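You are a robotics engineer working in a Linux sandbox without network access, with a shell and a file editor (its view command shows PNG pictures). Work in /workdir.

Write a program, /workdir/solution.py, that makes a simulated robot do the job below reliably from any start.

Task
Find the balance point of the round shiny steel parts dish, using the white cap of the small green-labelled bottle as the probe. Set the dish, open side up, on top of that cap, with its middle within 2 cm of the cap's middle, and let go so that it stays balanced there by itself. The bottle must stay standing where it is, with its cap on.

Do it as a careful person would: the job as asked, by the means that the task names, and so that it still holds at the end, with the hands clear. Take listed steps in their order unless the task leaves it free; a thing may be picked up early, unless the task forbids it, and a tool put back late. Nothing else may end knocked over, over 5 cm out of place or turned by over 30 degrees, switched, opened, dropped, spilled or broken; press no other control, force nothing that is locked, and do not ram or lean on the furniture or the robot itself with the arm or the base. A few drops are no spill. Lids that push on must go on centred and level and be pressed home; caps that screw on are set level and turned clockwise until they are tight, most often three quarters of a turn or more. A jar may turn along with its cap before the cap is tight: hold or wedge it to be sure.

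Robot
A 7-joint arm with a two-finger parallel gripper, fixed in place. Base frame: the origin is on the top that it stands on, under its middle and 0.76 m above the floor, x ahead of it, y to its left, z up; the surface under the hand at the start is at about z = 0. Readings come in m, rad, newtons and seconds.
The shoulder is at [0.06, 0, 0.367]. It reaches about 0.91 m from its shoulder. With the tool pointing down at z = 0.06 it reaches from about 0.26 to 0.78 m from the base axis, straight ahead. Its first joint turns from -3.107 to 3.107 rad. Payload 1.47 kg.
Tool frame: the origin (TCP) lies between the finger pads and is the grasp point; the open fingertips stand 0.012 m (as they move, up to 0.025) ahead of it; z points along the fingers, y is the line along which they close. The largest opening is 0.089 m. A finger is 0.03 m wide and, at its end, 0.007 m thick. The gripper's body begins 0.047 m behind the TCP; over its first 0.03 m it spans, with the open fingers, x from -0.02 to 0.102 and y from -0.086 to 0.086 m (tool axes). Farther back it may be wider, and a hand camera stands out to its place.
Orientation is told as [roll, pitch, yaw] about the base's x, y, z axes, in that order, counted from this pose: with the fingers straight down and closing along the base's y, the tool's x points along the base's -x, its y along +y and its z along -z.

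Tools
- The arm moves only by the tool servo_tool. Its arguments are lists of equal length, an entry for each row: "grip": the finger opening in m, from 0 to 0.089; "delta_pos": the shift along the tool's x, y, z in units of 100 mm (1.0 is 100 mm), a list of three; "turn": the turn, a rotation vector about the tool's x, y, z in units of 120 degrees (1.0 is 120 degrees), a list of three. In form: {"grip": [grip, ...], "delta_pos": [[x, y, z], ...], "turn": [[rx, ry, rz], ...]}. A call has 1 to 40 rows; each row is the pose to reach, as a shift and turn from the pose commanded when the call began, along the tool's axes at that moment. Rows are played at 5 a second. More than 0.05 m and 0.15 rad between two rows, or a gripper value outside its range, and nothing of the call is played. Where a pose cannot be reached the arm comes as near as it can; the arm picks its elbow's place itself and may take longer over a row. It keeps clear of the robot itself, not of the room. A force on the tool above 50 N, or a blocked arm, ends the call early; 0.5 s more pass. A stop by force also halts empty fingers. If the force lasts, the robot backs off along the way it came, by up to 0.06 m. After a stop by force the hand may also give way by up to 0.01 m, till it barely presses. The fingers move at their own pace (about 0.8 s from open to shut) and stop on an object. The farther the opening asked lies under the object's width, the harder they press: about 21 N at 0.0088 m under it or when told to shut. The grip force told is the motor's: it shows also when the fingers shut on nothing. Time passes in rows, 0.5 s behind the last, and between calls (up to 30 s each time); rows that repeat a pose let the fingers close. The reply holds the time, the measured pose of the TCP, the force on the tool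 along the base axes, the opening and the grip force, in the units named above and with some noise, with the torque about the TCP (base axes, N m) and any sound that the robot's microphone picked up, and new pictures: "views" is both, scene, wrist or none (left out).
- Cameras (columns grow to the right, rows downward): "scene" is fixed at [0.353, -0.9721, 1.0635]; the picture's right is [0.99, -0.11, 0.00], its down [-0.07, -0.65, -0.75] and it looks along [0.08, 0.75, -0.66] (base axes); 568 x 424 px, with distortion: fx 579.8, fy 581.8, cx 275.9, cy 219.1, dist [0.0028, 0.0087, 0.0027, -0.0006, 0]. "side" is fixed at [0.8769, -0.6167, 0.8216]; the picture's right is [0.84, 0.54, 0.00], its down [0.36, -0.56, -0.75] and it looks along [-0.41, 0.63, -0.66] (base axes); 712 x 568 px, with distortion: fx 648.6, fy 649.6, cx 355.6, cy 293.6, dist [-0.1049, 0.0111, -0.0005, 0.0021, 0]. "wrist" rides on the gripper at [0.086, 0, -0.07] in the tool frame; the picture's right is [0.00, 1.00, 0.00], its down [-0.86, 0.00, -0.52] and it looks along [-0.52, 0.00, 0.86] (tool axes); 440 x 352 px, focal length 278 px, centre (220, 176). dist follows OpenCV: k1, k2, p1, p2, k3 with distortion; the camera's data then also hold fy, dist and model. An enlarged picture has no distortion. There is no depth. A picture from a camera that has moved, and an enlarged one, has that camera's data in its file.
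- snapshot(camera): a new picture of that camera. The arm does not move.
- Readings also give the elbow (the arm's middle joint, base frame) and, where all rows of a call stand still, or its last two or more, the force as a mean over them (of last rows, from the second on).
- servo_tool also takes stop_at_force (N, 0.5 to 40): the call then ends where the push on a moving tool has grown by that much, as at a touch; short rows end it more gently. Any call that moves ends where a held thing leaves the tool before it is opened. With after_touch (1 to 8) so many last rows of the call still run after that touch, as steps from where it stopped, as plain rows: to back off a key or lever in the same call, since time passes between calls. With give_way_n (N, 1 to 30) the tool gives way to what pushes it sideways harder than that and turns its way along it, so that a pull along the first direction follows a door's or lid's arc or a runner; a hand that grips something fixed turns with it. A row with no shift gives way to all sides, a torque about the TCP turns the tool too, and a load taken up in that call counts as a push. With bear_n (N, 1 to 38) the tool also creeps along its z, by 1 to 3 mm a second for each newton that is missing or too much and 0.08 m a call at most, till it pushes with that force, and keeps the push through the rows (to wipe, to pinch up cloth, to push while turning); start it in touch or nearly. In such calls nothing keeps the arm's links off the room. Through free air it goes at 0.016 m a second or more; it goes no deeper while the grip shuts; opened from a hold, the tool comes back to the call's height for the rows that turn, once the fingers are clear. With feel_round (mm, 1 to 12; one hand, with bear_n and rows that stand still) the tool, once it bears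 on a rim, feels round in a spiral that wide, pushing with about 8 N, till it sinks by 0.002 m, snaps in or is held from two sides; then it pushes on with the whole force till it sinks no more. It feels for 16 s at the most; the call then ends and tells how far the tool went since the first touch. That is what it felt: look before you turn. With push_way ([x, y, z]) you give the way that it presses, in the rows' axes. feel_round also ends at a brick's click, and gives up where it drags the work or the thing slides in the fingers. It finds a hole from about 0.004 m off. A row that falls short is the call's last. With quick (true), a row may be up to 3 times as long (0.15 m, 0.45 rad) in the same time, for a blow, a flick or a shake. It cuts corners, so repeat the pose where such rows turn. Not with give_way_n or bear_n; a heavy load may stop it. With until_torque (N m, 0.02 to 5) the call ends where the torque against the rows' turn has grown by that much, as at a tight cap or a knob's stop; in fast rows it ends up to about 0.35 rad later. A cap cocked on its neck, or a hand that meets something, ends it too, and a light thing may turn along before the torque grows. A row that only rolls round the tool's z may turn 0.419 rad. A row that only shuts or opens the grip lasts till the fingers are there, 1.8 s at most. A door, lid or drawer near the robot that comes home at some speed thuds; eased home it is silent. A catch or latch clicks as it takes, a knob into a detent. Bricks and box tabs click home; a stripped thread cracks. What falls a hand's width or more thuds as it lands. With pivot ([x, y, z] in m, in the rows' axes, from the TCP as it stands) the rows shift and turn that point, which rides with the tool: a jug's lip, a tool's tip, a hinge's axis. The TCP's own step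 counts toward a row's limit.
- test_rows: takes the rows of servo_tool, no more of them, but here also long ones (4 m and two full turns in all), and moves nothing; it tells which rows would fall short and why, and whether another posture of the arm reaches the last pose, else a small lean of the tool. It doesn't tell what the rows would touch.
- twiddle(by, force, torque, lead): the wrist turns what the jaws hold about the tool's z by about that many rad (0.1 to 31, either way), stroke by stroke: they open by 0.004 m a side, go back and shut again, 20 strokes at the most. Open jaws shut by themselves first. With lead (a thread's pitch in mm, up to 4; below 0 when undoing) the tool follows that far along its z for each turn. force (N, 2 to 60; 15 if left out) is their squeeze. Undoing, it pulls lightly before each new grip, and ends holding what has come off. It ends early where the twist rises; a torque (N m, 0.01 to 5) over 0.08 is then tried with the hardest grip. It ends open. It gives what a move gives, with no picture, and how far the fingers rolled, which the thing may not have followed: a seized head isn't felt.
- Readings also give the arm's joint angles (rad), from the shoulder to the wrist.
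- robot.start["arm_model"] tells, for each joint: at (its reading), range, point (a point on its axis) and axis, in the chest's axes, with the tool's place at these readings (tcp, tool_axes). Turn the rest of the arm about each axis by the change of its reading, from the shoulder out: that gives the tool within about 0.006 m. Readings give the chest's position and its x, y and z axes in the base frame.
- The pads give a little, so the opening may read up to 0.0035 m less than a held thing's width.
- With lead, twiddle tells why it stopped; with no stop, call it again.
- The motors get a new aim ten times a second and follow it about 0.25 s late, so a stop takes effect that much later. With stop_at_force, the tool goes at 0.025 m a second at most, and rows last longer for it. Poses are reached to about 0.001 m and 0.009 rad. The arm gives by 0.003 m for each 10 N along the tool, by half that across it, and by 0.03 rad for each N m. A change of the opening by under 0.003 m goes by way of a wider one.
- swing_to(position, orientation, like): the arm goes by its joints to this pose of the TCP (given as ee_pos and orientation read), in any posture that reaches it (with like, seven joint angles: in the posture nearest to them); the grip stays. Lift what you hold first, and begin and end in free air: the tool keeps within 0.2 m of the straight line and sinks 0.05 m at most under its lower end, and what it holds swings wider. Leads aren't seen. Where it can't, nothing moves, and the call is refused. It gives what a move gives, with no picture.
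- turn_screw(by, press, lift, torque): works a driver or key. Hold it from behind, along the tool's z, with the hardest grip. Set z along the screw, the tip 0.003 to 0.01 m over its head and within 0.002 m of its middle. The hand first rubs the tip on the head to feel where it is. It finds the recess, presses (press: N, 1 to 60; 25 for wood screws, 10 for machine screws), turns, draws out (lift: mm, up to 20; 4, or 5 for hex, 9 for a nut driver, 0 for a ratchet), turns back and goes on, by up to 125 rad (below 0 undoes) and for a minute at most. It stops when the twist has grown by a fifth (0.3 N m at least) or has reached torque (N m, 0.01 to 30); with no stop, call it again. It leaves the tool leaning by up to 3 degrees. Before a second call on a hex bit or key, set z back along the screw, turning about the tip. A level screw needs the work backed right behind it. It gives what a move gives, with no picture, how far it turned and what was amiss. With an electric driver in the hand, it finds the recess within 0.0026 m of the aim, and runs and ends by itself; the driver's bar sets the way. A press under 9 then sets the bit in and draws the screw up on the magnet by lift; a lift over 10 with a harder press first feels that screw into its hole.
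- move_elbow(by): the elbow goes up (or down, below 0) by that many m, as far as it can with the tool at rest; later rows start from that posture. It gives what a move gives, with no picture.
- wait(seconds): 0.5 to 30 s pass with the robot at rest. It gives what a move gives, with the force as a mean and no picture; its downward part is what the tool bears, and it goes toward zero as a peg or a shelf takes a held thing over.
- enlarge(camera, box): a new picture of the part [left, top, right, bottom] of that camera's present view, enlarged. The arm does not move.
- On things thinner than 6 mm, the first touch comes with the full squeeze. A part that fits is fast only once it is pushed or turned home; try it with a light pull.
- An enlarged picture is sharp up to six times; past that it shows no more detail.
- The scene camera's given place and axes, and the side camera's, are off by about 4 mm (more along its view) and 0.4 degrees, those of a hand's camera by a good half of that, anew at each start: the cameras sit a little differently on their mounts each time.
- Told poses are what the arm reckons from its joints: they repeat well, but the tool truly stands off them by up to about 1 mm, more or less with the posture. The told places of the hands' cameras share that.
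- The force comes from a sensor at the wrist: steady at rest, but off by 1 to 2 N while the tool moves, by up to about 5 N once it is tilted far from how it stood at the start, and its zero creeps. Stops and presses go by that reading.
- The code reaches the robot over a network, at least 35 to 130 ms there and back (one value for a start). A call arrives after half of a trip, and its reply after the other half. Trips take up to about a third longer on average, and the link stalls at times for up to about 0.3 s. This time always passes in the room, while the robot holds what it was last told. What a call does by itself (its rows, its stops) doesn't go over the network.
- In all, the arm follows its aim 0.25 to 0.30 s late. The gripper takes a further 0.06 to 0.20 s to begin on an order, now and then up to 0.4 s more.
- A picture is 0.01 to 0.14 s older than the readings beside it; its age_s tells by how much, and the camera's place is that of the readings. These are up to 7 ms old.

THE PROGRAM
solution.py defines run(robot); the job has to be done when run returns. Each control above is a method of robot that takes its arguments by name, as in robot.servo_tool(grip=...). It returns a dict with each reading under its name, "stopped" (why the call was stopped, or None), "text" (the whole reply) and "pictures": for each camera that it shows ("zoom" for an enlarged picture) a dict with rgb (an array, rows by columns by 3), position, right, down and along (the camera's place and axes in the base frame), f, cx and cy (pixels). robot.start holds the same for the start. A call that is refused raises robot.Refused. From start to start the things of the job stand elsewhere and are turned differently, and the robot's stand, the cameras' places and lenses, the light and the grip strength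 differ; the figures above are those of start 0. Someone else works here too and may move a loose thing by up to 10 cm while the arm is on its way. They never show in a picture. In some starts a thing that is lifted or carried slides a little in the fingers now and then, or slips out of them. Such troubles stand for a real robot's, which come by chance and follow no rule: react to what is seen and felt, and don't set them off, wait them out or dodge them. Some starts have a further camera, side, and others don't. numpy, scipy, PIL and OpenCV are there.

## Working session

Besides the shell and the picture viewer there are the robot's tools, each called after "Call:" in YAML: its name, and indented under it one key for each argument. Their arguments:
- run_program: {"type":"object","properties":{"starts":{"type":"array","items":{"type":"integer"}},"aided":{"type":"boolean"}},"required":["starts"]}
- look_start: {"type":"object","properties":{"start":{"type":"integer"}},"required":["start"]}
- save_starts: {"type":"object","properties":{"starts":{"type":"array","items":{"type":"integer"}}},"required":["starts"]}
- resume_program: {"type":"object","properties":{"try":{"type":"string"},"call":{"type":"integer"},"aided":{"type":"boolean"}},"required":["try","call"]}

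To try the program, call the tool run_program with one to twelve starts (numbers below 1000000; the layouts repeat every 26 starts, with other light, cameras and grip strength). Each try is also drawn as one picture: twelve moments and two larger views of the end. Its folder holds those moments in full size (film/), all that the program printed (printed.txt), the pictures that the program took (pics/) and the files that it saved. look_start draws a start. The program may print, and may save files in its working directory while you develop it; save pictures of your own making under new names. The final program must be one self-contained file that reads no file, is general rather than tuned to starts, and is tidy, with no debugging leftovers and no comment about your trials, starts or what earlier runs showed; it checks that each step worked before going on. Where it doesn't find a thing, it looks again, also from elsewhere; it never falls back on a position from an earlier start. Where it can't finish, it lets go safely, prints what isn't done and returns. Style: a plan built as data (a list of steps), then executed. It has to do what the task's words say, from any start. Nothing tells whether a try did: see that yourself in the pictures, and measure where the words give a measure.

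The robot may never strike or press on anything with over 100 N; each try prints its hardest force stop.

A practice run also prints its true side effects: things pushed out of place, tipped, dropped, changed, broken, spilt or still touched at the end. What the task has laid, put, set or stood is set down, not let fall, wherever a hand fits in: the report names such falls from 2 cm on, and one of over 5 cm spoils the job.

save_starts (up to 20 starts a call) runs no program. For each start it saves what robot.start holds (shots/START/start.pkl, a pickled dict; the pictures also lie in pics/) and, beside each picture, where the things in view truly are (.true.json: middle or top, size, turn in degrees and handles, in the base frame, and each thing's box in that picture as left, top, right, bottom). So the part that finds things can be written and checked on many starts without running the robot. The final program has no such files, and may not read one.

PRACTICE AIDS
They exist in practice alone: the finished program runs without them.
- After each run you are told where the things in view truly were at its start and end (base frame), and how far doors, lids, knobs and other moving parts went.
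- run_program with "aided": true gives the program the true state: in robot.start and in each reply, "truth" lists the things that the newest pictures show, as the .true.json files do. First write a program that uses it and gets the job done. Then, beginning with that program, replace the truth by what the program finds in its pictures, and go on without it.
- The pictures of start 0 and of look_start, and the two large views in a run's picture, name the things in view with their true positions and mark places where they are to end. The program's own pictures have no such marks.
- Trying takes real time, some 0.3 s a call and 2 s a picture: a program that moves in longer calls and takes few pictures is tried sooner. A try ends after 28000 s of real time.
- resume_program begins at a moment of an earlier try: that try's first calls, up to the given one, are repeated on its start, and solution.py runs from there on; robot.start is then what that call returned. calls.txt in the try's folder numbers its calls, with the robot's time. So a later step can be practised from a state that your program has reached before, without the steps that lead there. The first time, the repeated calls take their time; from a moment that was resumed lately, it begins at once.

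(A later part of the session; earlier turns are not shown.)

View /tmp/wr0.png

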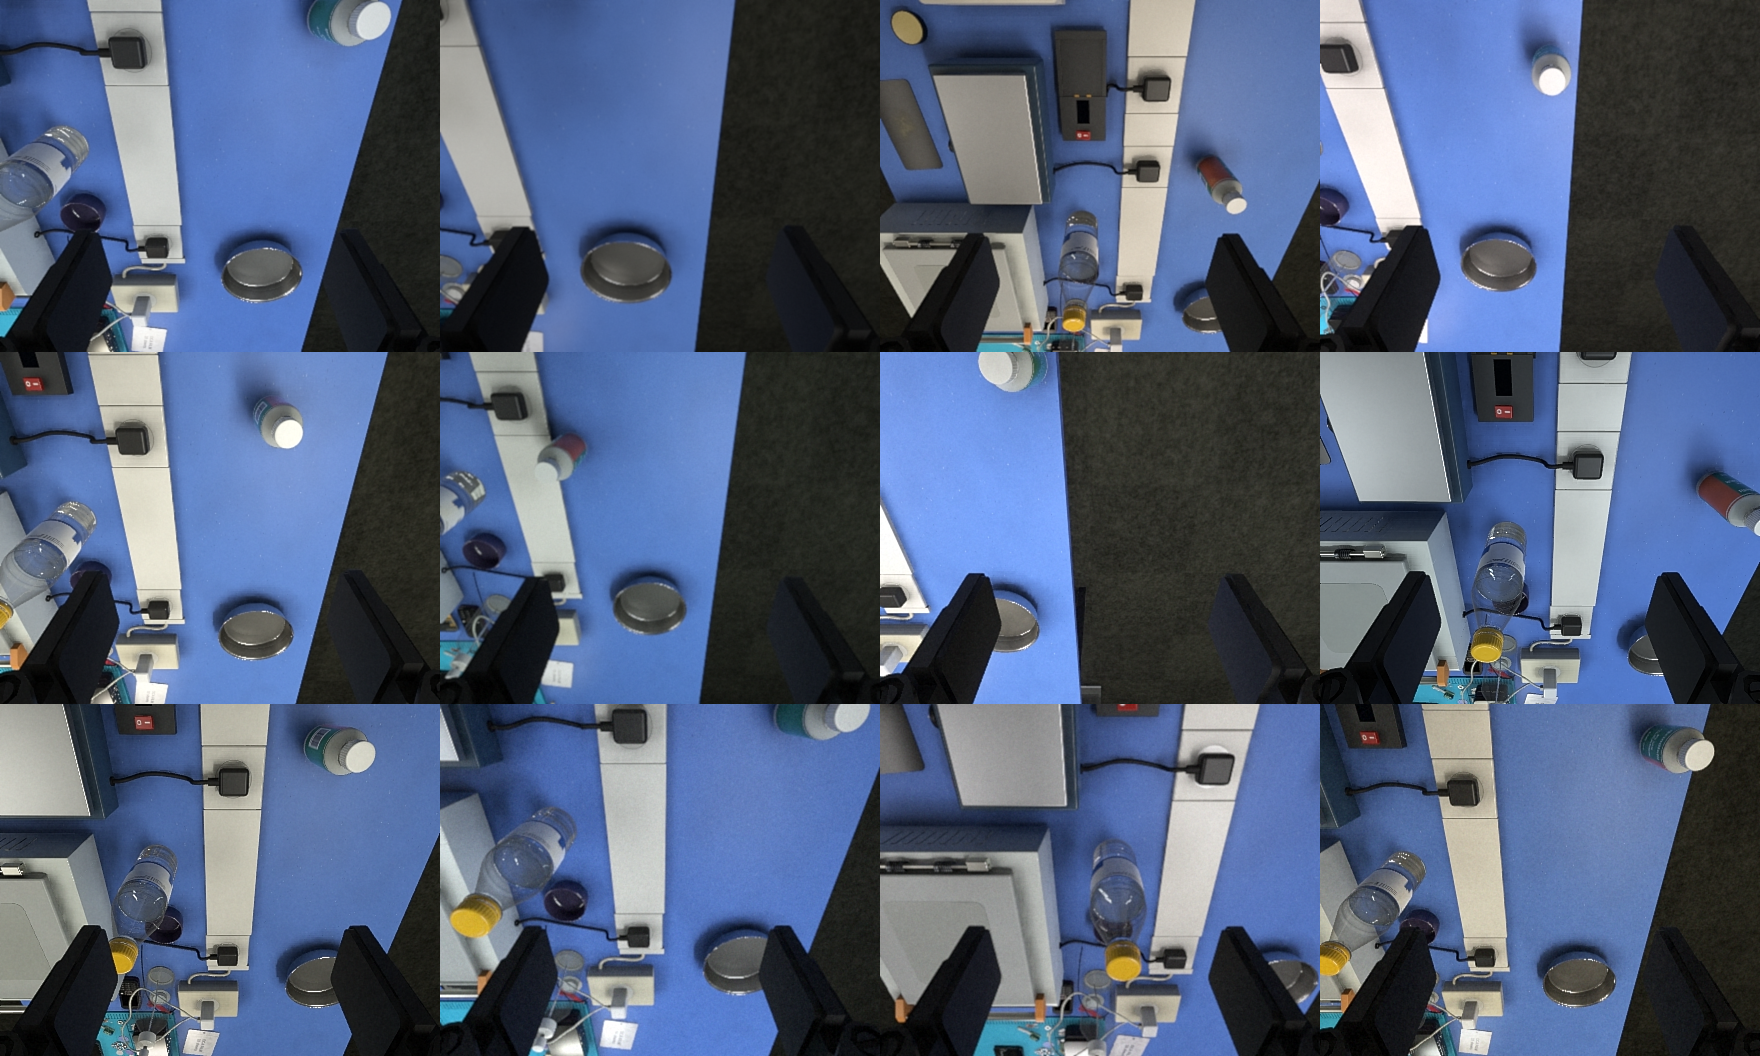

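View /tmp/sc2.png

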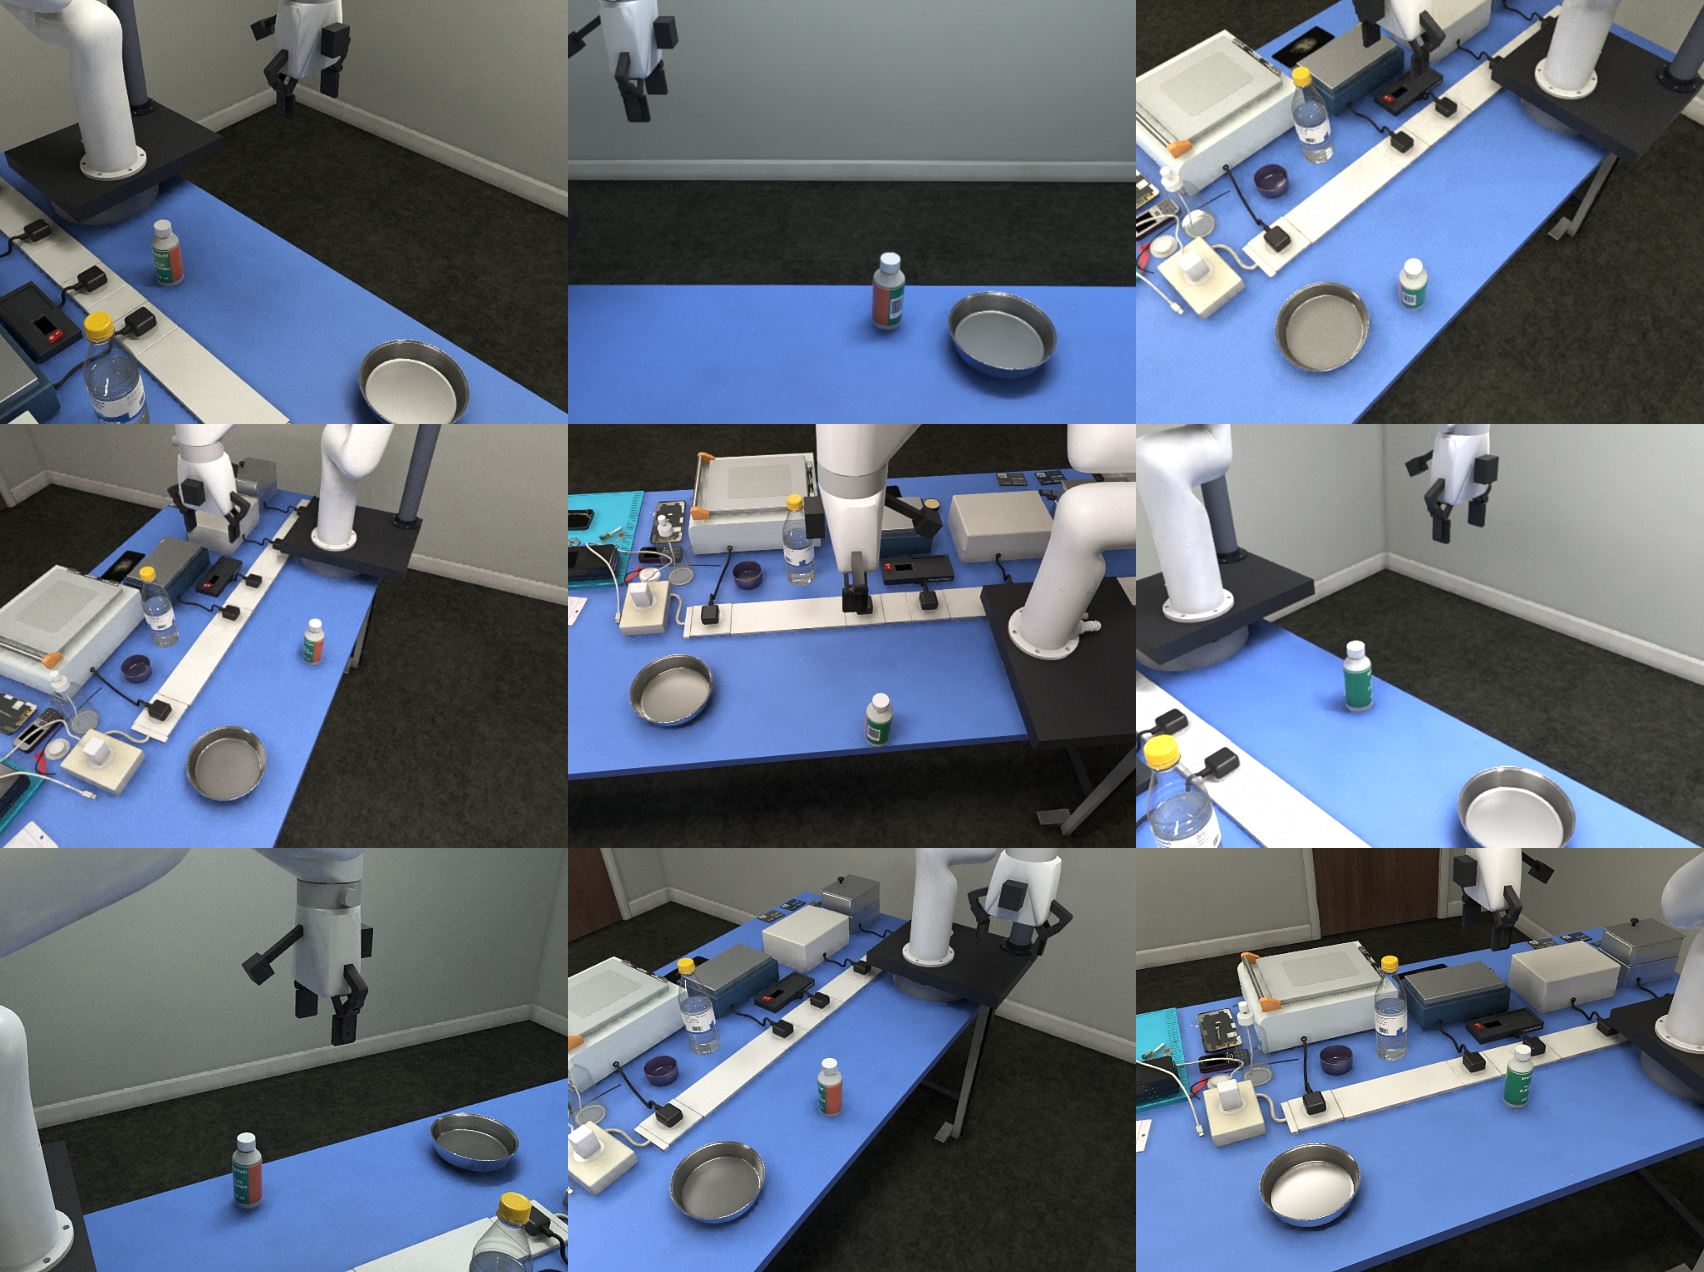

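```bash
cd /workdir; mkdir -p dev; cat > dev/base.py <<'E'
import numpy as np, pickle, cv2
from scipy.spatial.transform import Rotation as Rot
DOWN = np.diag([-1.0, 1.0, -1.0])
def pose_of(r):
    return np.array(r['ee_pos'],float), Rot.from_euler('xyz', r['orientation']).as_matrix() @ DOWN
def ori(roll=0,pitch=0,yaw=0):
    return Rot.from_euler('xyz',[roll,pitch,yaw]).as_matrix()@DOWN
class Arm:
    def __init__(s, robot):
        s.robot=robot; s.last=robot.start; s.grip=0.089; s.log=[]
    def rows(s,p,R,grip=None,step=0.04,astep=0.12,hold=1):
        p0,R0=pose_of(s.last)
        d=R0.T@(np.asarray(p)-p0); w=Rot.from_matrix(R0.T@R).as_rotvec()
        n=max(1,int(np.ceil(max(np.linalg.norm(d)/step,np.linalg.norm(w)/astep))))
        fr=list(np.arange(1,n+1)/n)+[1.0]*hold
        g=s.grip if grip is None else grip
        return dict(grip=[g]*len(fr),delta_pos=[(d*f*10).tolist() for f in fr],turn=[(w*f/np.radians(120)).tolist() for f in fr])
    def move(s,p,R,grip=None,step=0.04,astep=0.12,hold=1,**kw):
        rows=s.rows(p,R,grip,step,astep,hold)
        if grip is not None: s.grip=grip
        s.last=s.robot.servo_tool(**rows,**kw); s.log.append(s.last)
        r=s.last
        print('move',np.round(p,4),'->',r['ee_pos'],r['orientation'],r['contact_force'],r['torque'],r['grip_width'],r['finger_force'],r['stopped'])
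        return r
def truth(r,name):
    return [t for t in r['truth'] if t['name']==name]
E
cat dev/base.py > solution.py; cat >> solution.py <<'E'
def run(robot):
    a=Arm(robot)
    print(type(robot.start['truth']))
    t=robot.start['truth']
    if isinstance(t,dict): t=t['things']
    d=np.array([x for x in t if x['name']=='steel parts dish'][0]['centre'])
    b=np.array([x for x in t if x['name']=='flux cleaner bottle'][0]['centre'])
    for k in range(3):
        r=robot.wait(seconds=1); print(r['text'])
    z=robot.enlarge(camera='side',box=[480,375,620,495]); a.log.append(z); print(z['text']); print({k:(v.shape if k=='rgb' else v) for k,v in z['pictures']['zoom'].items()})
    z=robot.enlarge(camera='side',box=[250,305,340,390]); a.log.append(z)
    a.move([0.35,0.0,0.40],ori(),views='wrist')
    a.move([b[0]+0.02,b[1],0.25],ori(),views='wrist')
    a.move([0.62,0.0,0.25],ori(),views='wrist')
    a.move([0.7,0.0,0.2],ori(0,0.2,0),views='wrist')
    for yaw in (np.pi/2,-np.pi/2):
      for lean in (0,0.15,0.3,0.45):
        for x in (0.73,0.78,0.82,0.87):
            R=Rot.from_euler('y',-lean).as_matrix()@ori(0,0,yaw)
            r=robot.test_rows(**a.rows([x,0.015,0.03],R,hold=0))
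            print(yaw,lean,x,r['text'][:400])
    R=Rot.from_euler('y',-0.25).as_matrix()@ori(0,0,np.pi/2)
    a.move([d[0]-0.1,d[1],0.2],R,views='both')
    a.move([d[0]-0.08,d[1],0.1],R,views='both')
    print(a.last['text'])
    pickle.dump(a.log,open('log.pkl','wb'))
E
```

```text
(no output)
```

Call:
run_program:
  starts: [0]
  aided: true

```text
start 0: the program ran to its end; ended at 20 s after 43 calls; force stops 0; side effects: none; picture: runs/003_start0/film.png
truly, at the start (base frame, m): steel parts dish middle [0.8, 0.015, 0.021], turned 0.0 degrees; lid middle [0.392, -0.058, 0.114], turned -132.0 degrees; lid middle [0.55, -0.29, 0.21], turned 10.0 degrees; battery charging dock cord middle [0.281, -0.227, 0.016]; dock switch middle [0.352, -0.281, 0.023], turned to -12.0 degrees (shut -12.0, open 12.0); battery charging dock middle [0.285, -0.28, 0.01], turned 0.0 degrees; battery charging dock plug middle [0.28, -0.172, 0.012], turned 0.0 degrees; screen heating plate middle [0.35, -0.405, 0.038], turned 0.0 degrees; curing start button middle [0.15, -0.451, 0.063], slid to -0.0 (shut 0.0, open 0.002); screen heating plate cord middle [0.418, -0.266, 0.012]; screen heating plate plug middle [0.42, -0.172, 0.012], turned 0.0 degrees; glue curing box middle [0.07, -0.375, 0.043], turned 0.0 degrees; glue curing box cord middle [0.089, -0.25, 0.013]; water bottle middle [0.55, -0.29, 0.107], turned 10.0 degrees; flux cleaner bottle middle [0.392, -0.058, 0.059], turned -132.0 degrees; glue curing box plug middle [0.09, -0.172, 0.012], turned 0.0 degrees
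truly, at the end (base frame, m): steel parts dish middle [0.8, 0.015, 0.021], turned 0.0 degrees; lid middle [0.392, -0.058, 0.114], turned -132.0 degrees; vacuum laminator plug middle [0.745, -0.175, 0.012], turned 0.0 degrees; socket block lead middle [0.818, -0.213, 0.005]; phone charger middle [0.883, -0.215, 0.054], turned 0.0 degrees; socket block middle [0.883, -0.214, 0.016], turned 0.0 degrees; vacuum laminator cord middle [0.733, -0.289, 0.01]; screw tub middle [0.669, -0.289, 0.016], turned 0.0 degrees; charging plug middle [0.945, -0.201, 0.003], turned 95.0 degrees; flux cleaner bottle middle [0.392, -0.058, 0.059], turned -132.0 degrees; alcohol spray bottle middle [0.823, -0.315, 0.075], turned 0.0 degrees; water bottle middle [0.55, -0.29, 0.107], turned 10.0 degrees; spray pump middle [0.823, -0.315, 0.164], slid to -0.0 (shut 0.0, open 0.006); screen heating plate plug middle [0.42, -0.172, 0.012], turned 0.0 degrees; lid middle [0.55, -0.29, 0.21], turned 10.0 degrees; wire spool middle [0.894, -0.325, 0.005], turned -1.0 degrees
truly, parts that move: dock switch turns from -12 (shut) to 12 (open) degrees: -12 at the start, -12 to -12 on the way, -12 at the end; curing start button slides from 0 (shut) to 2 (open) mm: -0 at the start, -0 to -0 on the way, -0 at the end; spray pump slides from 0 (shut) to 6 (open) mm: -0 at the start, -0 to -0 on the way, -0 at the end
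ear posture reaches the last pose from here)
-1.5707963267948966 0.3 0.73 would fall short: row 5, 6, 7, 8, 9, 10, 11, 12, 13, 14 (row 5: joint 7 at its end (1 is at the shoulder); short by 0.012 m and 0.105 rad; another posture of the arm reaches the last pose)
-1.5707963267948966 0.3 0.78 would fall short: row 4, 5, 6, 7, 8, 9, 10, 11, 12, 13, 14 (row 4: joint 7 at its end (1 is at the shoulder); short by 0.005 m and 0.052 rad; another posture of the arm reaches the last pose)
-1.5707963267948966 0.3 0.82 would fall short: row 4, 5, 6, 7, 8, 9, 10, 11, 12, 13, 14 (row 4: joint 7 at its end (1 is at the shoulder); short by 0.012 m and 0.087 rad; another posture of the arm reaches the last pose)
-1.5707963267948966 0.3 0.87 would fall short: row 3, 4, 5, 6, 7, 8, 9, 10, 11, 12, 13, 14 (row 3: joint 7 at its end (1 is at the shoulder); short by 0.004 m and 0.035 rad; no clear posture reaches the last pose from here)
-1.5707963267948966 0.45 0.73 would fall short: row 5, 6, 7, 8, 9, 10, 11, 12, 13, 14 (row 5: joint 7 at its end (1 is at the shoulder); short by 0.005 m and 0.052 rad; another posture of the arm reaches the last pose)
-1.5707963267948966 0.45 0.78 would fall short: row 5, 6, 7, 8, 9, 10, 11, 12, 13, 14 (row 5: joint 7 at its end (1 is at the shoulder); short by 0.013 m and 0.105 rad; another posture of the arm reaches the last pose)
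-1.5707963267948966 0.45 0.82 would fall short: row 4, 5, 6, 7, 8, 9, 10, 11, 12, 13, 14 (row 4: joint 7 at its end (1 is at the shoulder); short by 0.005 m and 0.035 rad; another posture of the arm reaches the last pose)
-1.5707963267948966 0.45 0.87 would fall short: row 4, 5, 6, 7, 8, 9, 10, 11, 12, 13, 14 (row 4: joint 7 at its end (1 is at the shoulder); short by 0.014 m and 0.105 rad; no clear posture reaches the last pose from here)
move [0.7   0.015 0.2  ] -> [0.7002, 0.0156, 0.2004] [-0.257, -0.003, 1.569] [-0.3, 0.1, 0.0] [-0.02, -0.05, 0.0] 0.0887 0.0 None
move [0.72  0.015 0.1  ] -> [0.7193, 0.014, 0.1002] [-0.245, 0.005, 1.569] [-0.3, 0.0, 0.0] [0.01, -0.04, 0.0] 0.0887 0.1 None
time_s: 19.7
ee_pos: [0.7193, 0.014, 0.1002]
orientation: [-0.245, 0.005, 1.569]
contact_force: [-0.3, 0.0, 0.0]
torque: [0.01, -0.04, 0.0]
grip_width: 0.0887
finger_force: 0.1
joint angles: [-2.395, -1.127, 2.18, 1.557, 1.197, 0.824, 0.956]
elbow: [0.293, 0.157, 0.4649]
joints allow a turn about the tool's z of: [2.094, -4.538]
chest position: [0.0001, 0.0, 0.367]
chest axes: [[1.0, 0.0, 0.0], [0.0, 1.0, 0.0], [0.0, 0.0, 1.0]]
```

```bash
cd /workdir; ls runs/003_start0 runs/003_start0/*/; cut -c1-260 runs/003_start0/printed.txt | head -90
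```

```text
runs/003_start0:
calls.txt
film
film.png
log.pkl
pics
printed.txt
solution.py

runs/003_start0/film/:
00_0s.png
01_0s.png
02_7s.png
03_7s.png
04_13s.png
05_13s.png
06_18s.png
07_18s.png
08_20s.png
09_20s.png
10_20s.png
11_20s.png

runs/003_start0/pics/:
000_scene.json
000_scene.png
000_side.json
000_side.png
000_wrist.json
000_wrist.png
004_zoom.json
004_zoom.png
005_zoom.json
005_zoom.png
006_wrist.json
006_wrist.png
008_wrist.json
008_wrist.png
009_wrist.json
009_wrist.png
010_wrist.json
010_wrist.png
044_scene.json
044_scene.png
044_wrist.json
044_wrist.png
045_scene.json
045_scene.png
045_wrist.json
045_wrist.png
<class 'list'>
time_s: 1.6
ee_pos: [0.274, -0.2696, 0.3223]
orientation: [0.0, 0.0, 0.0]
contact_force: [-0.3, 0.3, -0.3]
mean force: [-0.11, 0.16, -0.11]
torque: [-0.04, -0.05, 0.0]
grip_width: 0.0887
finger_force: 0.1
joint angles: [-1.004, -0.424, 0.094, 2.464, 0.044, 1.1, 2.204]
elbow: [0.025, 0.0639, 0.6559]
chest position: [0.0001, 0.0, 0.367]
chest axes: [[1.0, 0.0, 0.0], [0.0, 1.0, 0.0], [0.0, 0.0, 1.0]]
time_s: 3.1
ee_pos: [0.274, -0.2696, 0.3223]
orientation: [0.0, 0.0, 0.0]
contact_force: [-0.3, 0.1, -0.1]
mean force: [-0.16, 0.11, -0.16]
torque: [-0.01, -0.04, 0.0]
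grip_width: 0.0887
finger_force: 0.1
joint angles: [-1.004, -0.424, 0.094, 2.464, 0.044, 1.1, 2.204]
elbow: [0.025, 0.0639, 0.6559]
chest position: [0.0001, 0.0, 0.367]
chest axes: [[1.0, 0.0, 0.0], [0.0, 1.0, 0.0], [0.0, 0.0, 1.0]]
time_s: 4.6
ee_pos: [0.274, -0.2696, 0.3223]
orientation: [0.0, 0.0, 0.0]
contact_force: [-0.1, -0.2, 0.0]
mean force: [-0.18, 0.01, -0.16]
torque: [0.02, 0.0, 0.0]
grip_width: 0.0887
finger_force: 0.0
joint angles: [-1.004, -0.424, 0.094, 2.464, 0.044, 1.1, 2.204]
elbow: [0.025, 0.0639, 0.6559]
chest position: [0.0001, 0.0, 0.367]
chest axes: [[1.0, 0.0, 0.0], [0.0, 1.0, 0.0], [0.0, 0.0, 1.0]]
4.56 times; it has an f, cx and cy of its own
{'position': array([ 0.8769, -0.6167,  0.8216]), 'right': array([0.8386, 0.5447, 0.    ]), 'down': array([ 0.3622, -0.5576, -0.7469]), 'along': array([-0.4068,  0.6264, -0.6649]), 'f': 2960.7, 'cx': -548.4, 'cy': -372.9, 'age_s': 0.078, 'rgb': (571, 712, 3)}
move [0.35 0.   0.4 ] -> [0.35, 0.0003, 0.4] [-0.002, 0.0, 0.0] [0.0, -0.2, -0.3] [0.04, -0.01, -0.01] 0.0887 0.0 None
move [ 0.412 -0.058  0.25 ] -> [0.4121, -0.0581, 0.25] [0.0, 0.002, 0.0] [-0.1, -0.2, -0.2] [0.03, -0.02, 0.0] 0.0887 0.0 None
move [0.62 0.   0.25] -> [0.6195, 0.0001, 0.2499] [0.0, 0.002, 0.0] [-0.2, -0.3, -0.3] [0.04, -0.03, 0.0] 0.0887 0.2 None
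move [0.7 0.  0.2] -> [0.7002, -0.0003, 0.2001] [0.0, 0.199, 0.0] [0.1, -0.3, -0.5] [0.04, 0.02, -0.01] 0.0887 0.0 None
1.5707963267948966 0 0.73 every row is in reach
1.5707963267948966 0 0.78 every row is in reach
1.5707963267948966 0 0.82 would fall short: row 8, 9, 10, 11, 12, 13, 14 (row 8: the arm is stretched; short by 0.014 m and 0.105 rad; no clear posture reaches the last pose from here; it does with the tool turned by [0.0, -0.524, 0.0] rad about the base axes)
1.5707963267948966 0 0.87 would fall short: row 4, 5, 6, 7, 8, 9, 10, 11, 12, 13, 14 (row 4: the arm is stretched; short by 0.005 m and 0.035 rad; no clear posture reaches the last pose from here)
1.5707963267948966 0.15 0.73 every row is in reach
1.5707963267948966 0.15 0.78 every row is in reach
1.5707963267948966 0.15 0.82 would fall short: row 13, 14 (row 13: the arm is stretched; short by 0.006 m and 0.035 rad; no clear posture reaches the last pose from here; it does with the tool turned by [0.0, -0.524, 0.0] rad about the base axes)
1.5707963267948966 0.15 0.87 would fall short: row 7, 8, 9, 10, 11, 12, 13, 14 (row 7: the arm is stretched; short by 0.019 m and 0.122 rad; no clear posture reaches the last pose from here)
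1.5707963267948966 0.3 0.73 every row is in reach
1.5707963267948966 0.3 0.78 every row is in reach
1.5707963267948966 0.3 0.82 every row is in reach
1.5707963267948966 0.3 0.87 would fall short: row 11, 12, 13, 14 (row 11: the arm is stretched; short by 0.017 m and 0.105 rad; no clear posture reaches the last pose from here)
1.5707963267948966 0.45 0.73 every row is in reach
1.5707963267948966 0.45 0.78 every row is in reach
1.5707963267948966 0.45 0.82 every row is in reach
1.5707963267948966 0.45 0.87 would fall short: row 14 (row 14: the arm is stretched; short by 0.007 m and 0.052 rad; no clear posture reaches the last pose from here)
-1.5707963267948966 0 0.73 would fall short: row 4, 5, 6, 7, 8, 9, 10, 11, 12, 13, 14 (row 4: joint 7 at its end (1 is at the shoulder); short by 0.009 m and 0.087 rad; another posture of the arm reaches the last pose)
-1.5707963267948966 0 0.78 would fall short: row 4, 5, 6, 7, 8, 9, 10, 11, 12, 13, 14 (row 4: joint 7 at its end (1 is at the shoulder); short by 0.014 m and 0.122 rad; no clear posture reaches the last pose from here; it does with the tool turned by [0.0, -0.
-1.5707963267948966 0 0.82 would fall short: row 3, 4, 5, 6, 7, 8, 9, 10, 11, 12, 13, 14 (row 3: joint 7 at its end (1 is at the shoulder); short by 0.006 m and 0.035 rad; no clear posture reaches the last pose from here; it does with the tool turned by [0.0, 
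-1.5707963267948966 0 0.87 would fall short: row 3, 4, 5, 6, 7, 8, 9, 10, 11, 12, 13, 14 (row 3: joint 7 at its end (1 is at the shoulder); short by 0.014 m and 0.087 rad; no clear posture reaches the last pose from here)
-1.5707963267948966 0.15 0.73 would fall short: row 4, 5, 6, 7, 8, 9, 10, 11, 12, 13, 14 (row 4: joint 7 at its end (1 is at the shoulder); short by 0.004 m and 0.035 rad; another posture of the arm reaches the last pose)
-1.5707963267948966 0.15 0.78 would fall short: row 4, 5, 6, 7, 8, 9, 10, 11, 12, 13, 14 (row 4: joint 7 at its end (1 is at the shoulder); short by 0.011 m and 0.087 rad; another posture of the arm reaches the last pose)
-1.5707963267948966 0.15 0.82 would fall short: row 4, 5, 6, 7, 8, 9, 10, 11, 12, 13, 14 (row 4: joint 7 at its end (1 is at the shoulder); short by 0.017 m and 0.122 rad; no clear posture reaches the last pose from here; it does with the tool turned by [0.367
-1.5707963267948966 0.15 0.87 would fall short: row 3, 4, 5, 6, 7, 8, 9, 10, 11, 12, 13, 14 (row 3: joint 7 at its end (1 is at the shoulder); short by 0.008 m and 0.052 rad; no clear posture reaches the last pose from here)
-1.5707963267948966 0.3 0.73 would fall short: row 5, 6, 7, 8, 9, 10, 11, 12, 13, 14 (row 5: joint 7 at its end (1 is at the shoulder); short by 0.012 m and 0.105 rad; another posture of the arm reaches the last pose)
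-1.5707963267948966 0.3 0.78 would fall short: row 4, 5, 6, 7, 8, 9, 10, 11, 12, 13, 14 (row 4: joint 7 at its end (1 is at the shoulder); short by 0.005 m and 0.052 rad; another posture of the arm reaches the last pose)
-1.5707963267948966 0.3 0.82 would fall short: row 4, 5, 6, 7, 8, 9, 10, 11, 12, 13, 14 (row 4: joint 7 at its end (1 is at the shoulder); short by 0.012 m and 0.087 rad; another posture of the arm reaches the last pose)
-1.5707963267948966 0.3 0.87 would fall short: row 3, 4, 5, 6, 7, 8, 9, 10, 11, 12, 13, 14 (row 3: joint 7 at its end (1 is at the shoulder); short by 0.004 m and 0.035 rad; no clear posture reaches the last pose from here)
-1.5707963267948966 0.45 0.73 would fall short: row 5, 6, 7, 8, 9, 10, 11, 12, 13, 14 (row 5: joint 7 at its end (1 is at the shoulder); short by 0.005 m and 0.052 rad; another posture of the arm reaches the last pose)
-1.5707963267948966 0.45 0.78 would fall short: row 5, 6, 7, 8, 9, 10, 11, 12, 13, 14 (row 5: joint 7 at its end (1 is at the shoulder); short by 0.013 m and 0.105 rad; another posture of the arm reaches the last pose)
-1.5707963267948966 0.45 0.82 would fall short: row 4, 5, 6, 7, 8, 9, 10, 11, 12, 13, 14 (row 4: joint 7 at its end (1 is at the shoulder); short by 0.005 m and 0.035 rad; another posture of the arm reaches the last pose)
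-1.5707963267948966 0.45 0.87 would fall short: row 4, 5, 6, 7, 8, 9, 10, 11, 12, 13, 14 (row 4: joint 7 at its end (1 is at the shoulder); short by 0.014 m and 0.105 rad; no clear posture reaches the last pose from here)
move [0.7   0.015 0.2  ] -> [0.7002, 0.0156, 0.2004] [-0.257, -0.003, 1.569] [-0.3, 0.1, 0.0] [-0.02, -0.05, 0.0] 0.0887 0.0 None
move [0.72  0.015 0.1  ] -> [0.7193, 0.014, 0.1002] [-0.245, 0.005, 1.569] [-0.3, 0.0, 0.0] [0.01, -0.04, 0.0] 0.0887 0.1 None
time_s: 19.7
ee_pos: [0.7193, 0.014, 0.1002]
orientation: [-0.245, 0.005, 1.569]
contact_force: [-0.3, 0.0, 0.0]
torque: [0.01, -0.04, 0.0]
grip_width: 0.0887
finger_force: 0.1
joint angles: [-2.395, -1.127, 2.18, 1.557, 1.197, 0.824, 0.956]
elbow: [0.293, 0.157, 0.4649]
joints allow a turn about the tool's z of: [2.094, -4.538]
chest position: [0.0001, 0.0, 0.367]
chest axes: [[1.0, 0.0, 0.0], [0.0, 1.0, 0.0], [0.0, 0.0, 1.0]]
```

View /workdir/runs/003_start0/film.png

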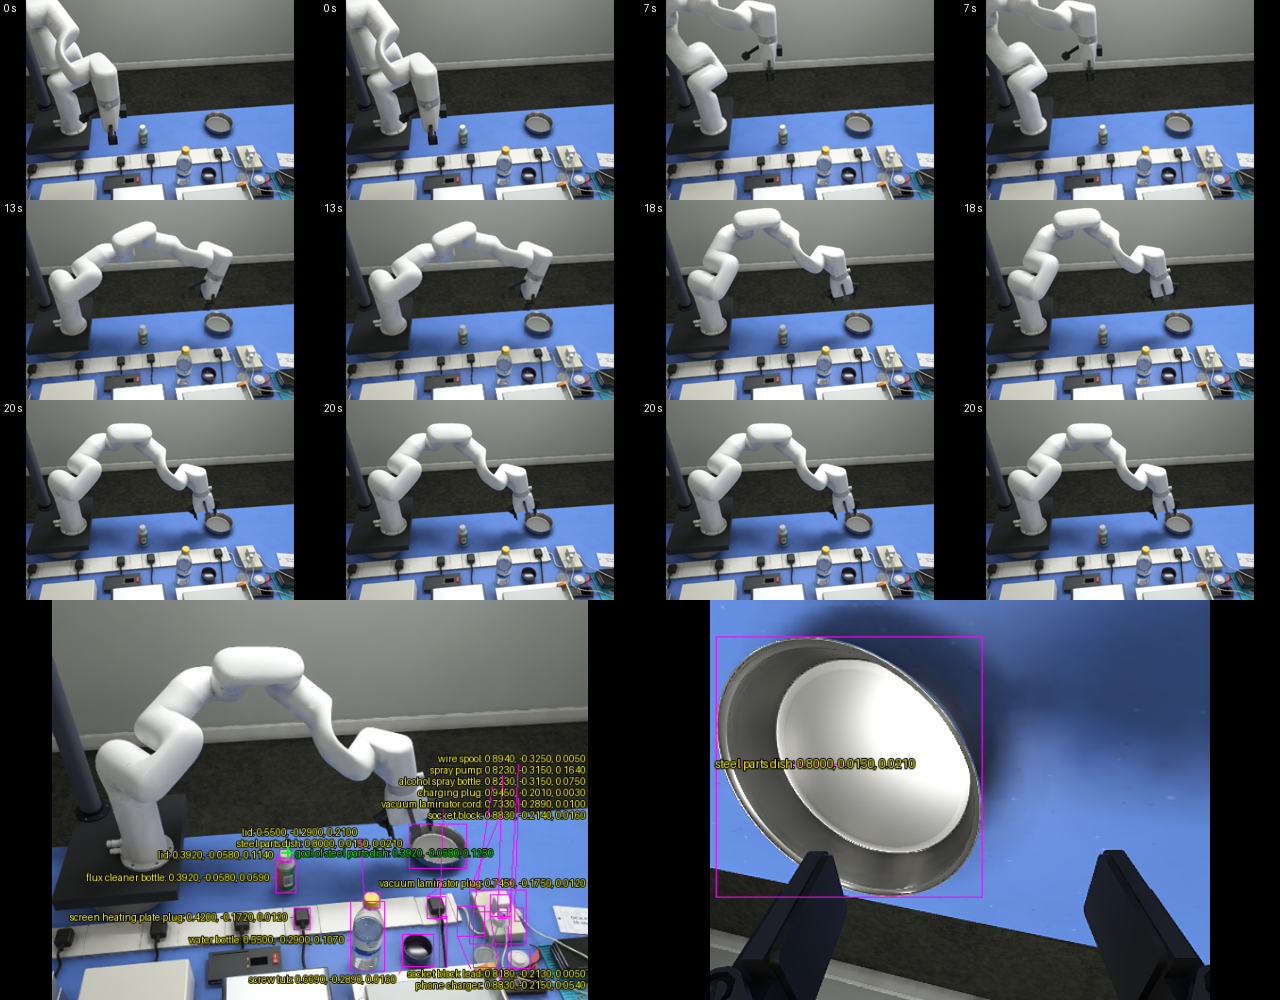

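```bash
cd /workdir/runs/003_start0/pics; python3 - <<'E'
from PIL import Image
W=Image.new('RGB',(1760,1030))
W.paste(Image.open('004_zoom.png'),(0,0)); W.paste(Image.open('005_zoom.png'),(720,0))
for j,n in enumerate(['006','008','009','044']): W.paste(Image.open(n+'_wrist.png'),(440*j,675))
W.save('/tmp/a.png')
E
cat ../calls.txt | cut -c1-150 | head -14
```

```text
1 1.6 s wait
2 3.1 s wait
3 4.6 s wait
4 4.7 s enlarge
5 4.7 s enlarge
6 7.1 s servo_tool
7 8.9 s servo_tool
8 11.8 s servo_tool
9 13.2 s servo_tool
10 13.2 s test_rows
11 13.3 s test_rows
12 13.4 s test_rows
13 13.5 s test_rows
14 13.5 s test_rows
```

View /tmp/a.png

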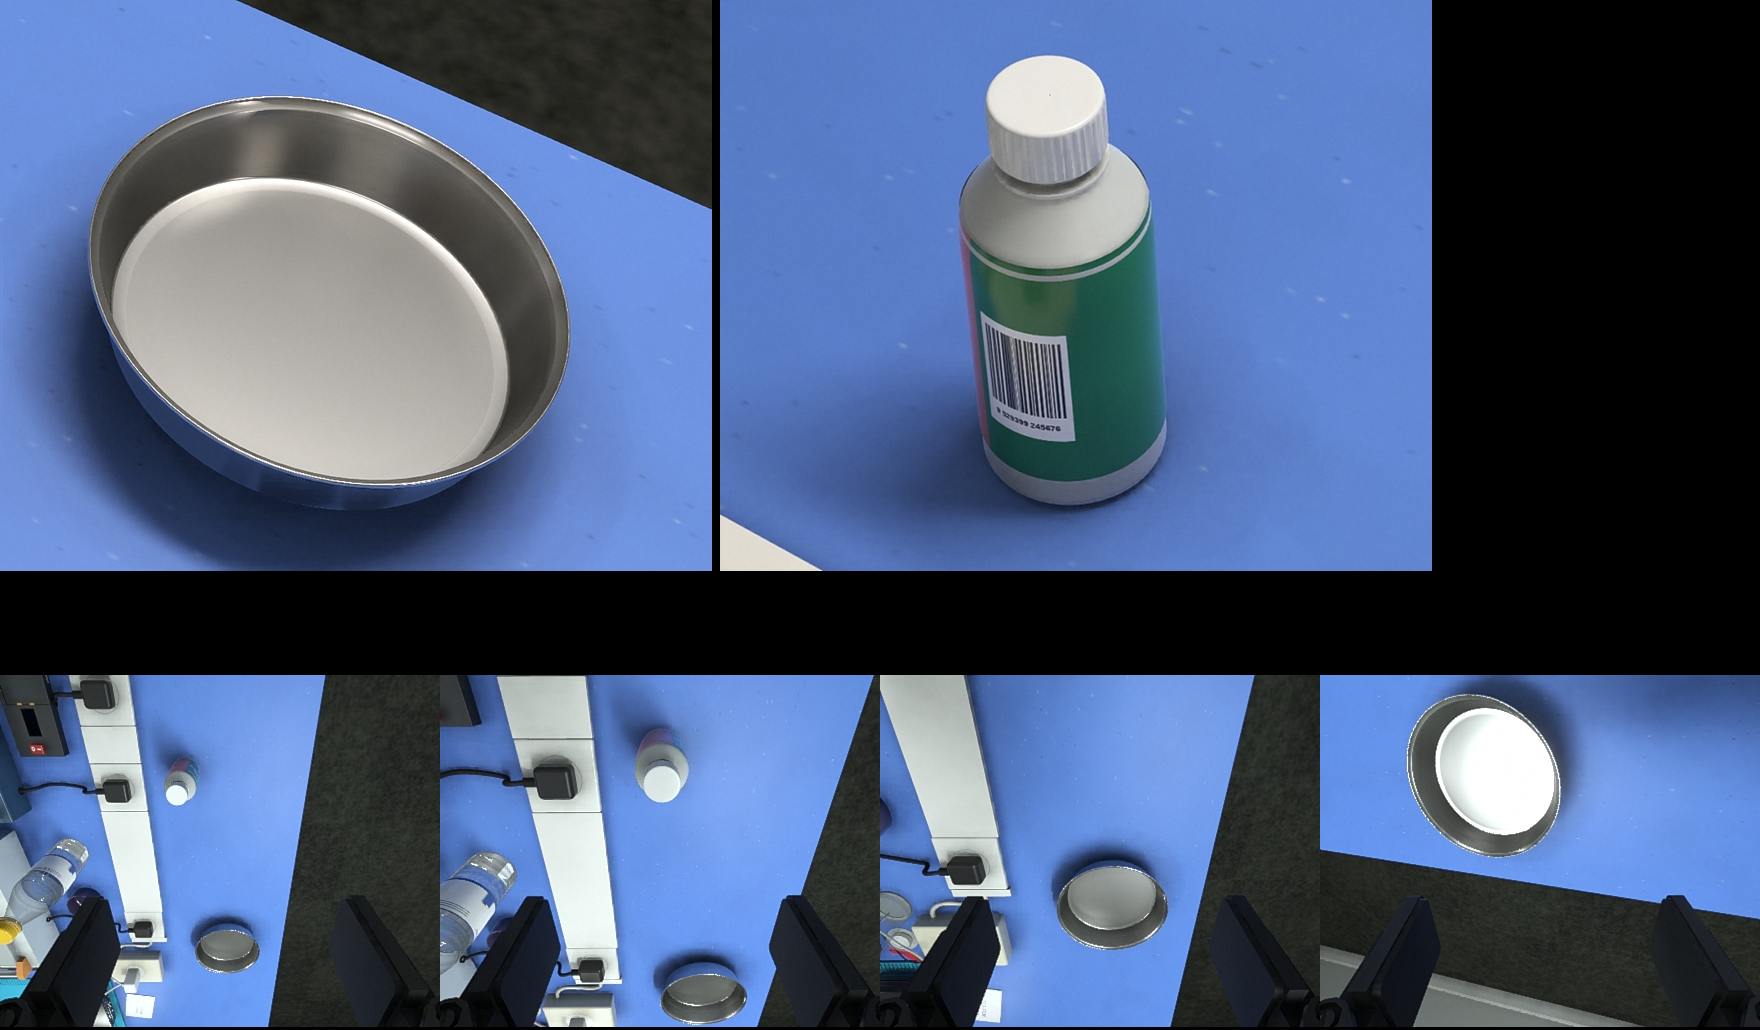

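```bash
cd /workdir; cat > dev/ov.py <<'E'
import pickle,numpy as np,cv2
from PIL import Image
from scipy.optimize import least_squares
L=pickle.load(open('runs/003_start0/log.pkl','rb'))
def proj(p,X):
    d=X-p['position']; z=d@p['along']
    return np.stack([p['cx']+p['f']*(d@p['right'])/z,p['cy']+p['f']*(d@p['down'])/z],-1)
def circ(c,r,z,n=200):
    a=np.linspace(0,2*np.pi,n,endpoint=False); return np.stack([c[0]+r*np.cos(a),c[1]+r*np.sin(a),np.full(n,z)],-1)
p=L[0]['pictures']['zoom']
def fit(p,pts,f,x0):
    def res(x):
        u=proj(p,f(x)); return [np.min(np.linalg.norm(u-q,axis=1)) for q in np.array(pts)]
    s=least_squares(res,x0,diff_step=1e-3,x_scale=0.01); print(s.x,np.round(s.fun,1)); return s.x
rim=[(280,96),(90,245),(569,330),(370,487),(150,128),(480,180),(500,456),(200,433)]
x=fit(p,rim,lambda x:circ(x[:2],x[2],0.042,4000),[0.8,0.015,0.075])
fl=[(270,178),(112,305),(509,375),(400,213),(160,210),(480,290)]
y=fit(p,fl,lambda y:circ(x[:2],y[0],y[1],4000),[0.06,0.004])
im=p['rgb'].copy()
for r,z in [(x[2],0.042),(y[0],y[1]),(0.06,0)]:
    for u in proj(p,circ(x[:2],r,z,100)): cv2.circle(im,tuple(np.round(u).astype(int)),1,(255,0,0),-1)
q=L[1]['pictures']['zoom']
cap=[(1048-720,56),(987-720,98),(1105-720,94),(1045-720,136)]
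c=fit(q,cap,lambda x:circ(x[:2],x[2],0.122,4000),[0.392,-0.058,0.014])
im2=q['rgb'].copy()
for r,z in [(c[2],0.122),(0.014,0.106),(0.023,0.0),(0.023,0.01),(0.023,0.08),(0.023,0.087)]:
    for u in proj(q,circ(c[:2],r,z,50)): cv2.circle(im2,tuple(np.round(u).astype(int)),1,(255,0,0),-1)
W=Image.new('RGB',(1424,680)); W.paste(Image.fromarray(im),(0,0)); W.paste(Image.fromarray(im2),(712,0)); W.save('/tmp/a.png')
E
python3 dev/ov.py
```

```text
[0.80189077 0.00672812 0.07430023] [1.6 3.4 2.2 0.5 3.9 5.5 1.1 0.6]
[0.06250791 0.01451937] [1.2 0.9 2.  1.  0.8 0.3]
[ 0.3963719  -0.06342822  0.0135879 ] [0.6 0.4 0.4 0.5]
```

View /tmp/a.png

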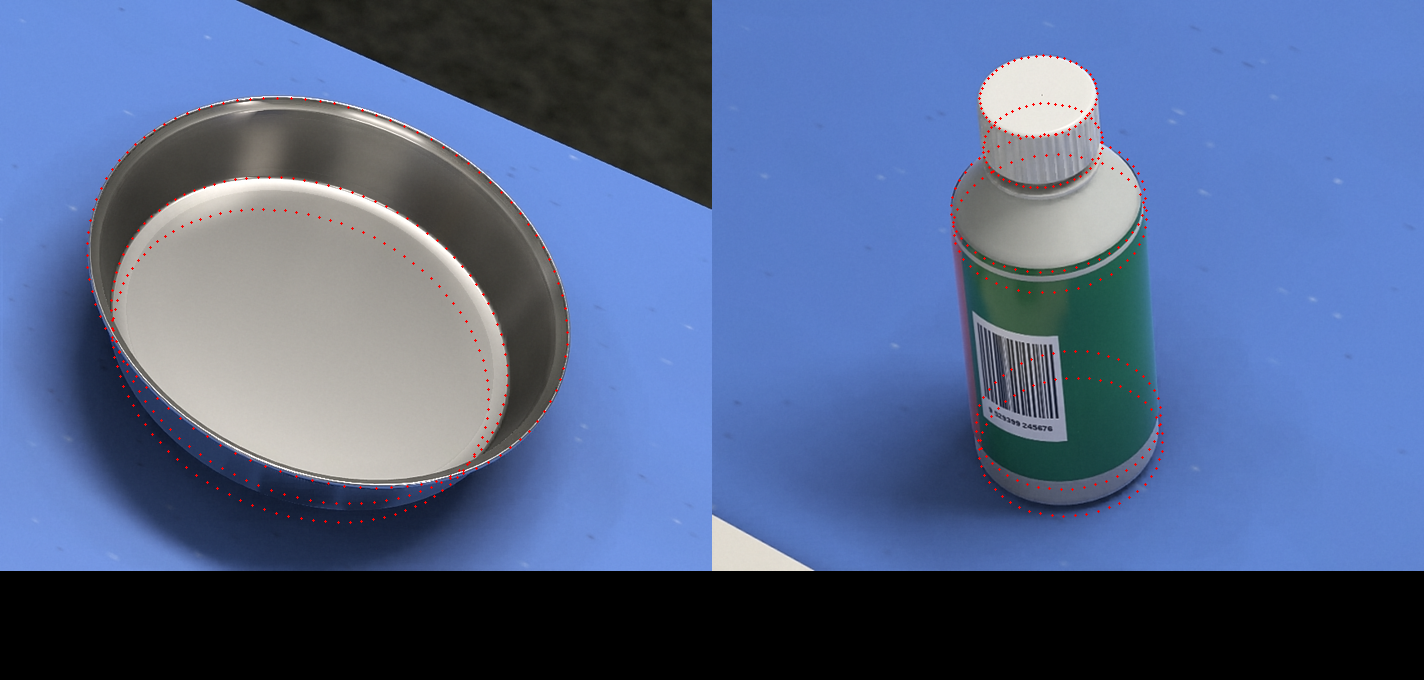

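```bash
cd /workdir; cat dev/base.py > solution.py; cat >> solution.py <<'E'
def proj(p,X):
    d=np.asarray(X)-p['position']; z=d@p['along']
    return np.array([p['cx']+p['f']*(d@p['right'])/z,p['cy']+p['f']*(d@p['down'])/z]), z
def zoom(a,cam,X,half=0.11):
    p=a.robot.start['pictures'][cam]; u,z=proj(p,X); h=half*p['f']/z
    H,W=p['rgb'].shape[:2]
    box=[int(max(0,u[0]-h)),int(max(0,u[1]-h*.8)),int(min(W,u[0]+h)),int(min(H,u[1]+h*.8))]
    try:
        r=a.robot.enlarge(camera=cam,box=box); a.log.append(r); show(r)
    except a.robot.Refused as e: print('refused',e)
def show(r):
    for t in r.get('truth',[]):
        if t['name'] in('steel parts dish','flux cleaner bottle'): print('   ',t)
def run(robot):
    a=Arm(robot)
    t=robot.start['truth']
    d=np.array([x for x in t if x['name']=='steel parts dish'][0]['centre'])
    b=np.array([x for x in t if x['name']=='flux cleaner bottle'][0]['centre'])
    lean=0.35
    R=Rot.from_euler('y',-lean).as_matrix()@ori(0,0,np.pi/2)
    a.move([0.55,0.0,0.32],ori(0,0,0.8))
    a.move([d[0]-0.12,d[1],0.16],R,grip=0.035,views='wrist')
    show(a.last)
    d=np.array([x for x in a.last['truth'] if x['name']=='steel parts dish'][0]['centre'])
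    g=np.array([d[0]-0.072,d[1],0.042])
    a.move(g-R[:,2]*0.05,R,views='wrist')
    a.move(g,R,stop_at_force=4,views='wrist')
    print(robot.wait(seconds=2)['text'])
    a.move(g,R,grip=0.0,hold=4,views='wrist'); show(a.last)
    print(robot.wait(seconds=2)['text'])
    a.move(g+[0,0,0.04],R,step=0.01,views='wrist'); show(a.last)
    print(robot.wait(seconds=2)['text'])
    off=g-np.array([d[0],d[1],0])
    a.move(g+[-0.1,0,0.35],R,step=0.02,views='wrist'); show(a.last)
    zoom(a,'side',g+[-0.03,0,0.33]); zoom(a,'scene',g+[-0.03,0,0.33])
    top=np.array([b[0],b[1],0.122])
    a.move(top+off+[0,0,0.03],R,step=0.02,views='wrist'); show(a.last)
    zoom(a,'side',top); zoom(a,'scene',top)
    print(robot.wait(seconds=2)['text'])
    a.move(top+off+[0,0,0.006],R,step=0.01)
    for k in range(12):
        a.move(top+off+[0,0,0.005-0.001*k],R,hold=4); print(a.last.get('mean force'))
        if k==0: f0=a.last['mean force'][2]
        if abs(a.last['mean force'][2]-f0)>1.5: break
    zoom(a,'side',top); zoom(a,'scene',top)
    p,_=pose_of(a.last)
    a.move(p,R,grip=0.03,hold=4,views='wrist'); show(a.last)
    zoom(a,'side',top); zoom(a,'scene',top)
    a.move(p-R[:,2]*0.08,R,step=0.01,views='wrist'); show(a.last)
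    robot.wait(seconds=3)
    zoom(a,'side',top); zoom(a,'scene',top)
    pickle.dump(a.log,open('log.pkl','wb'))
E
```

```text
(no output)
```

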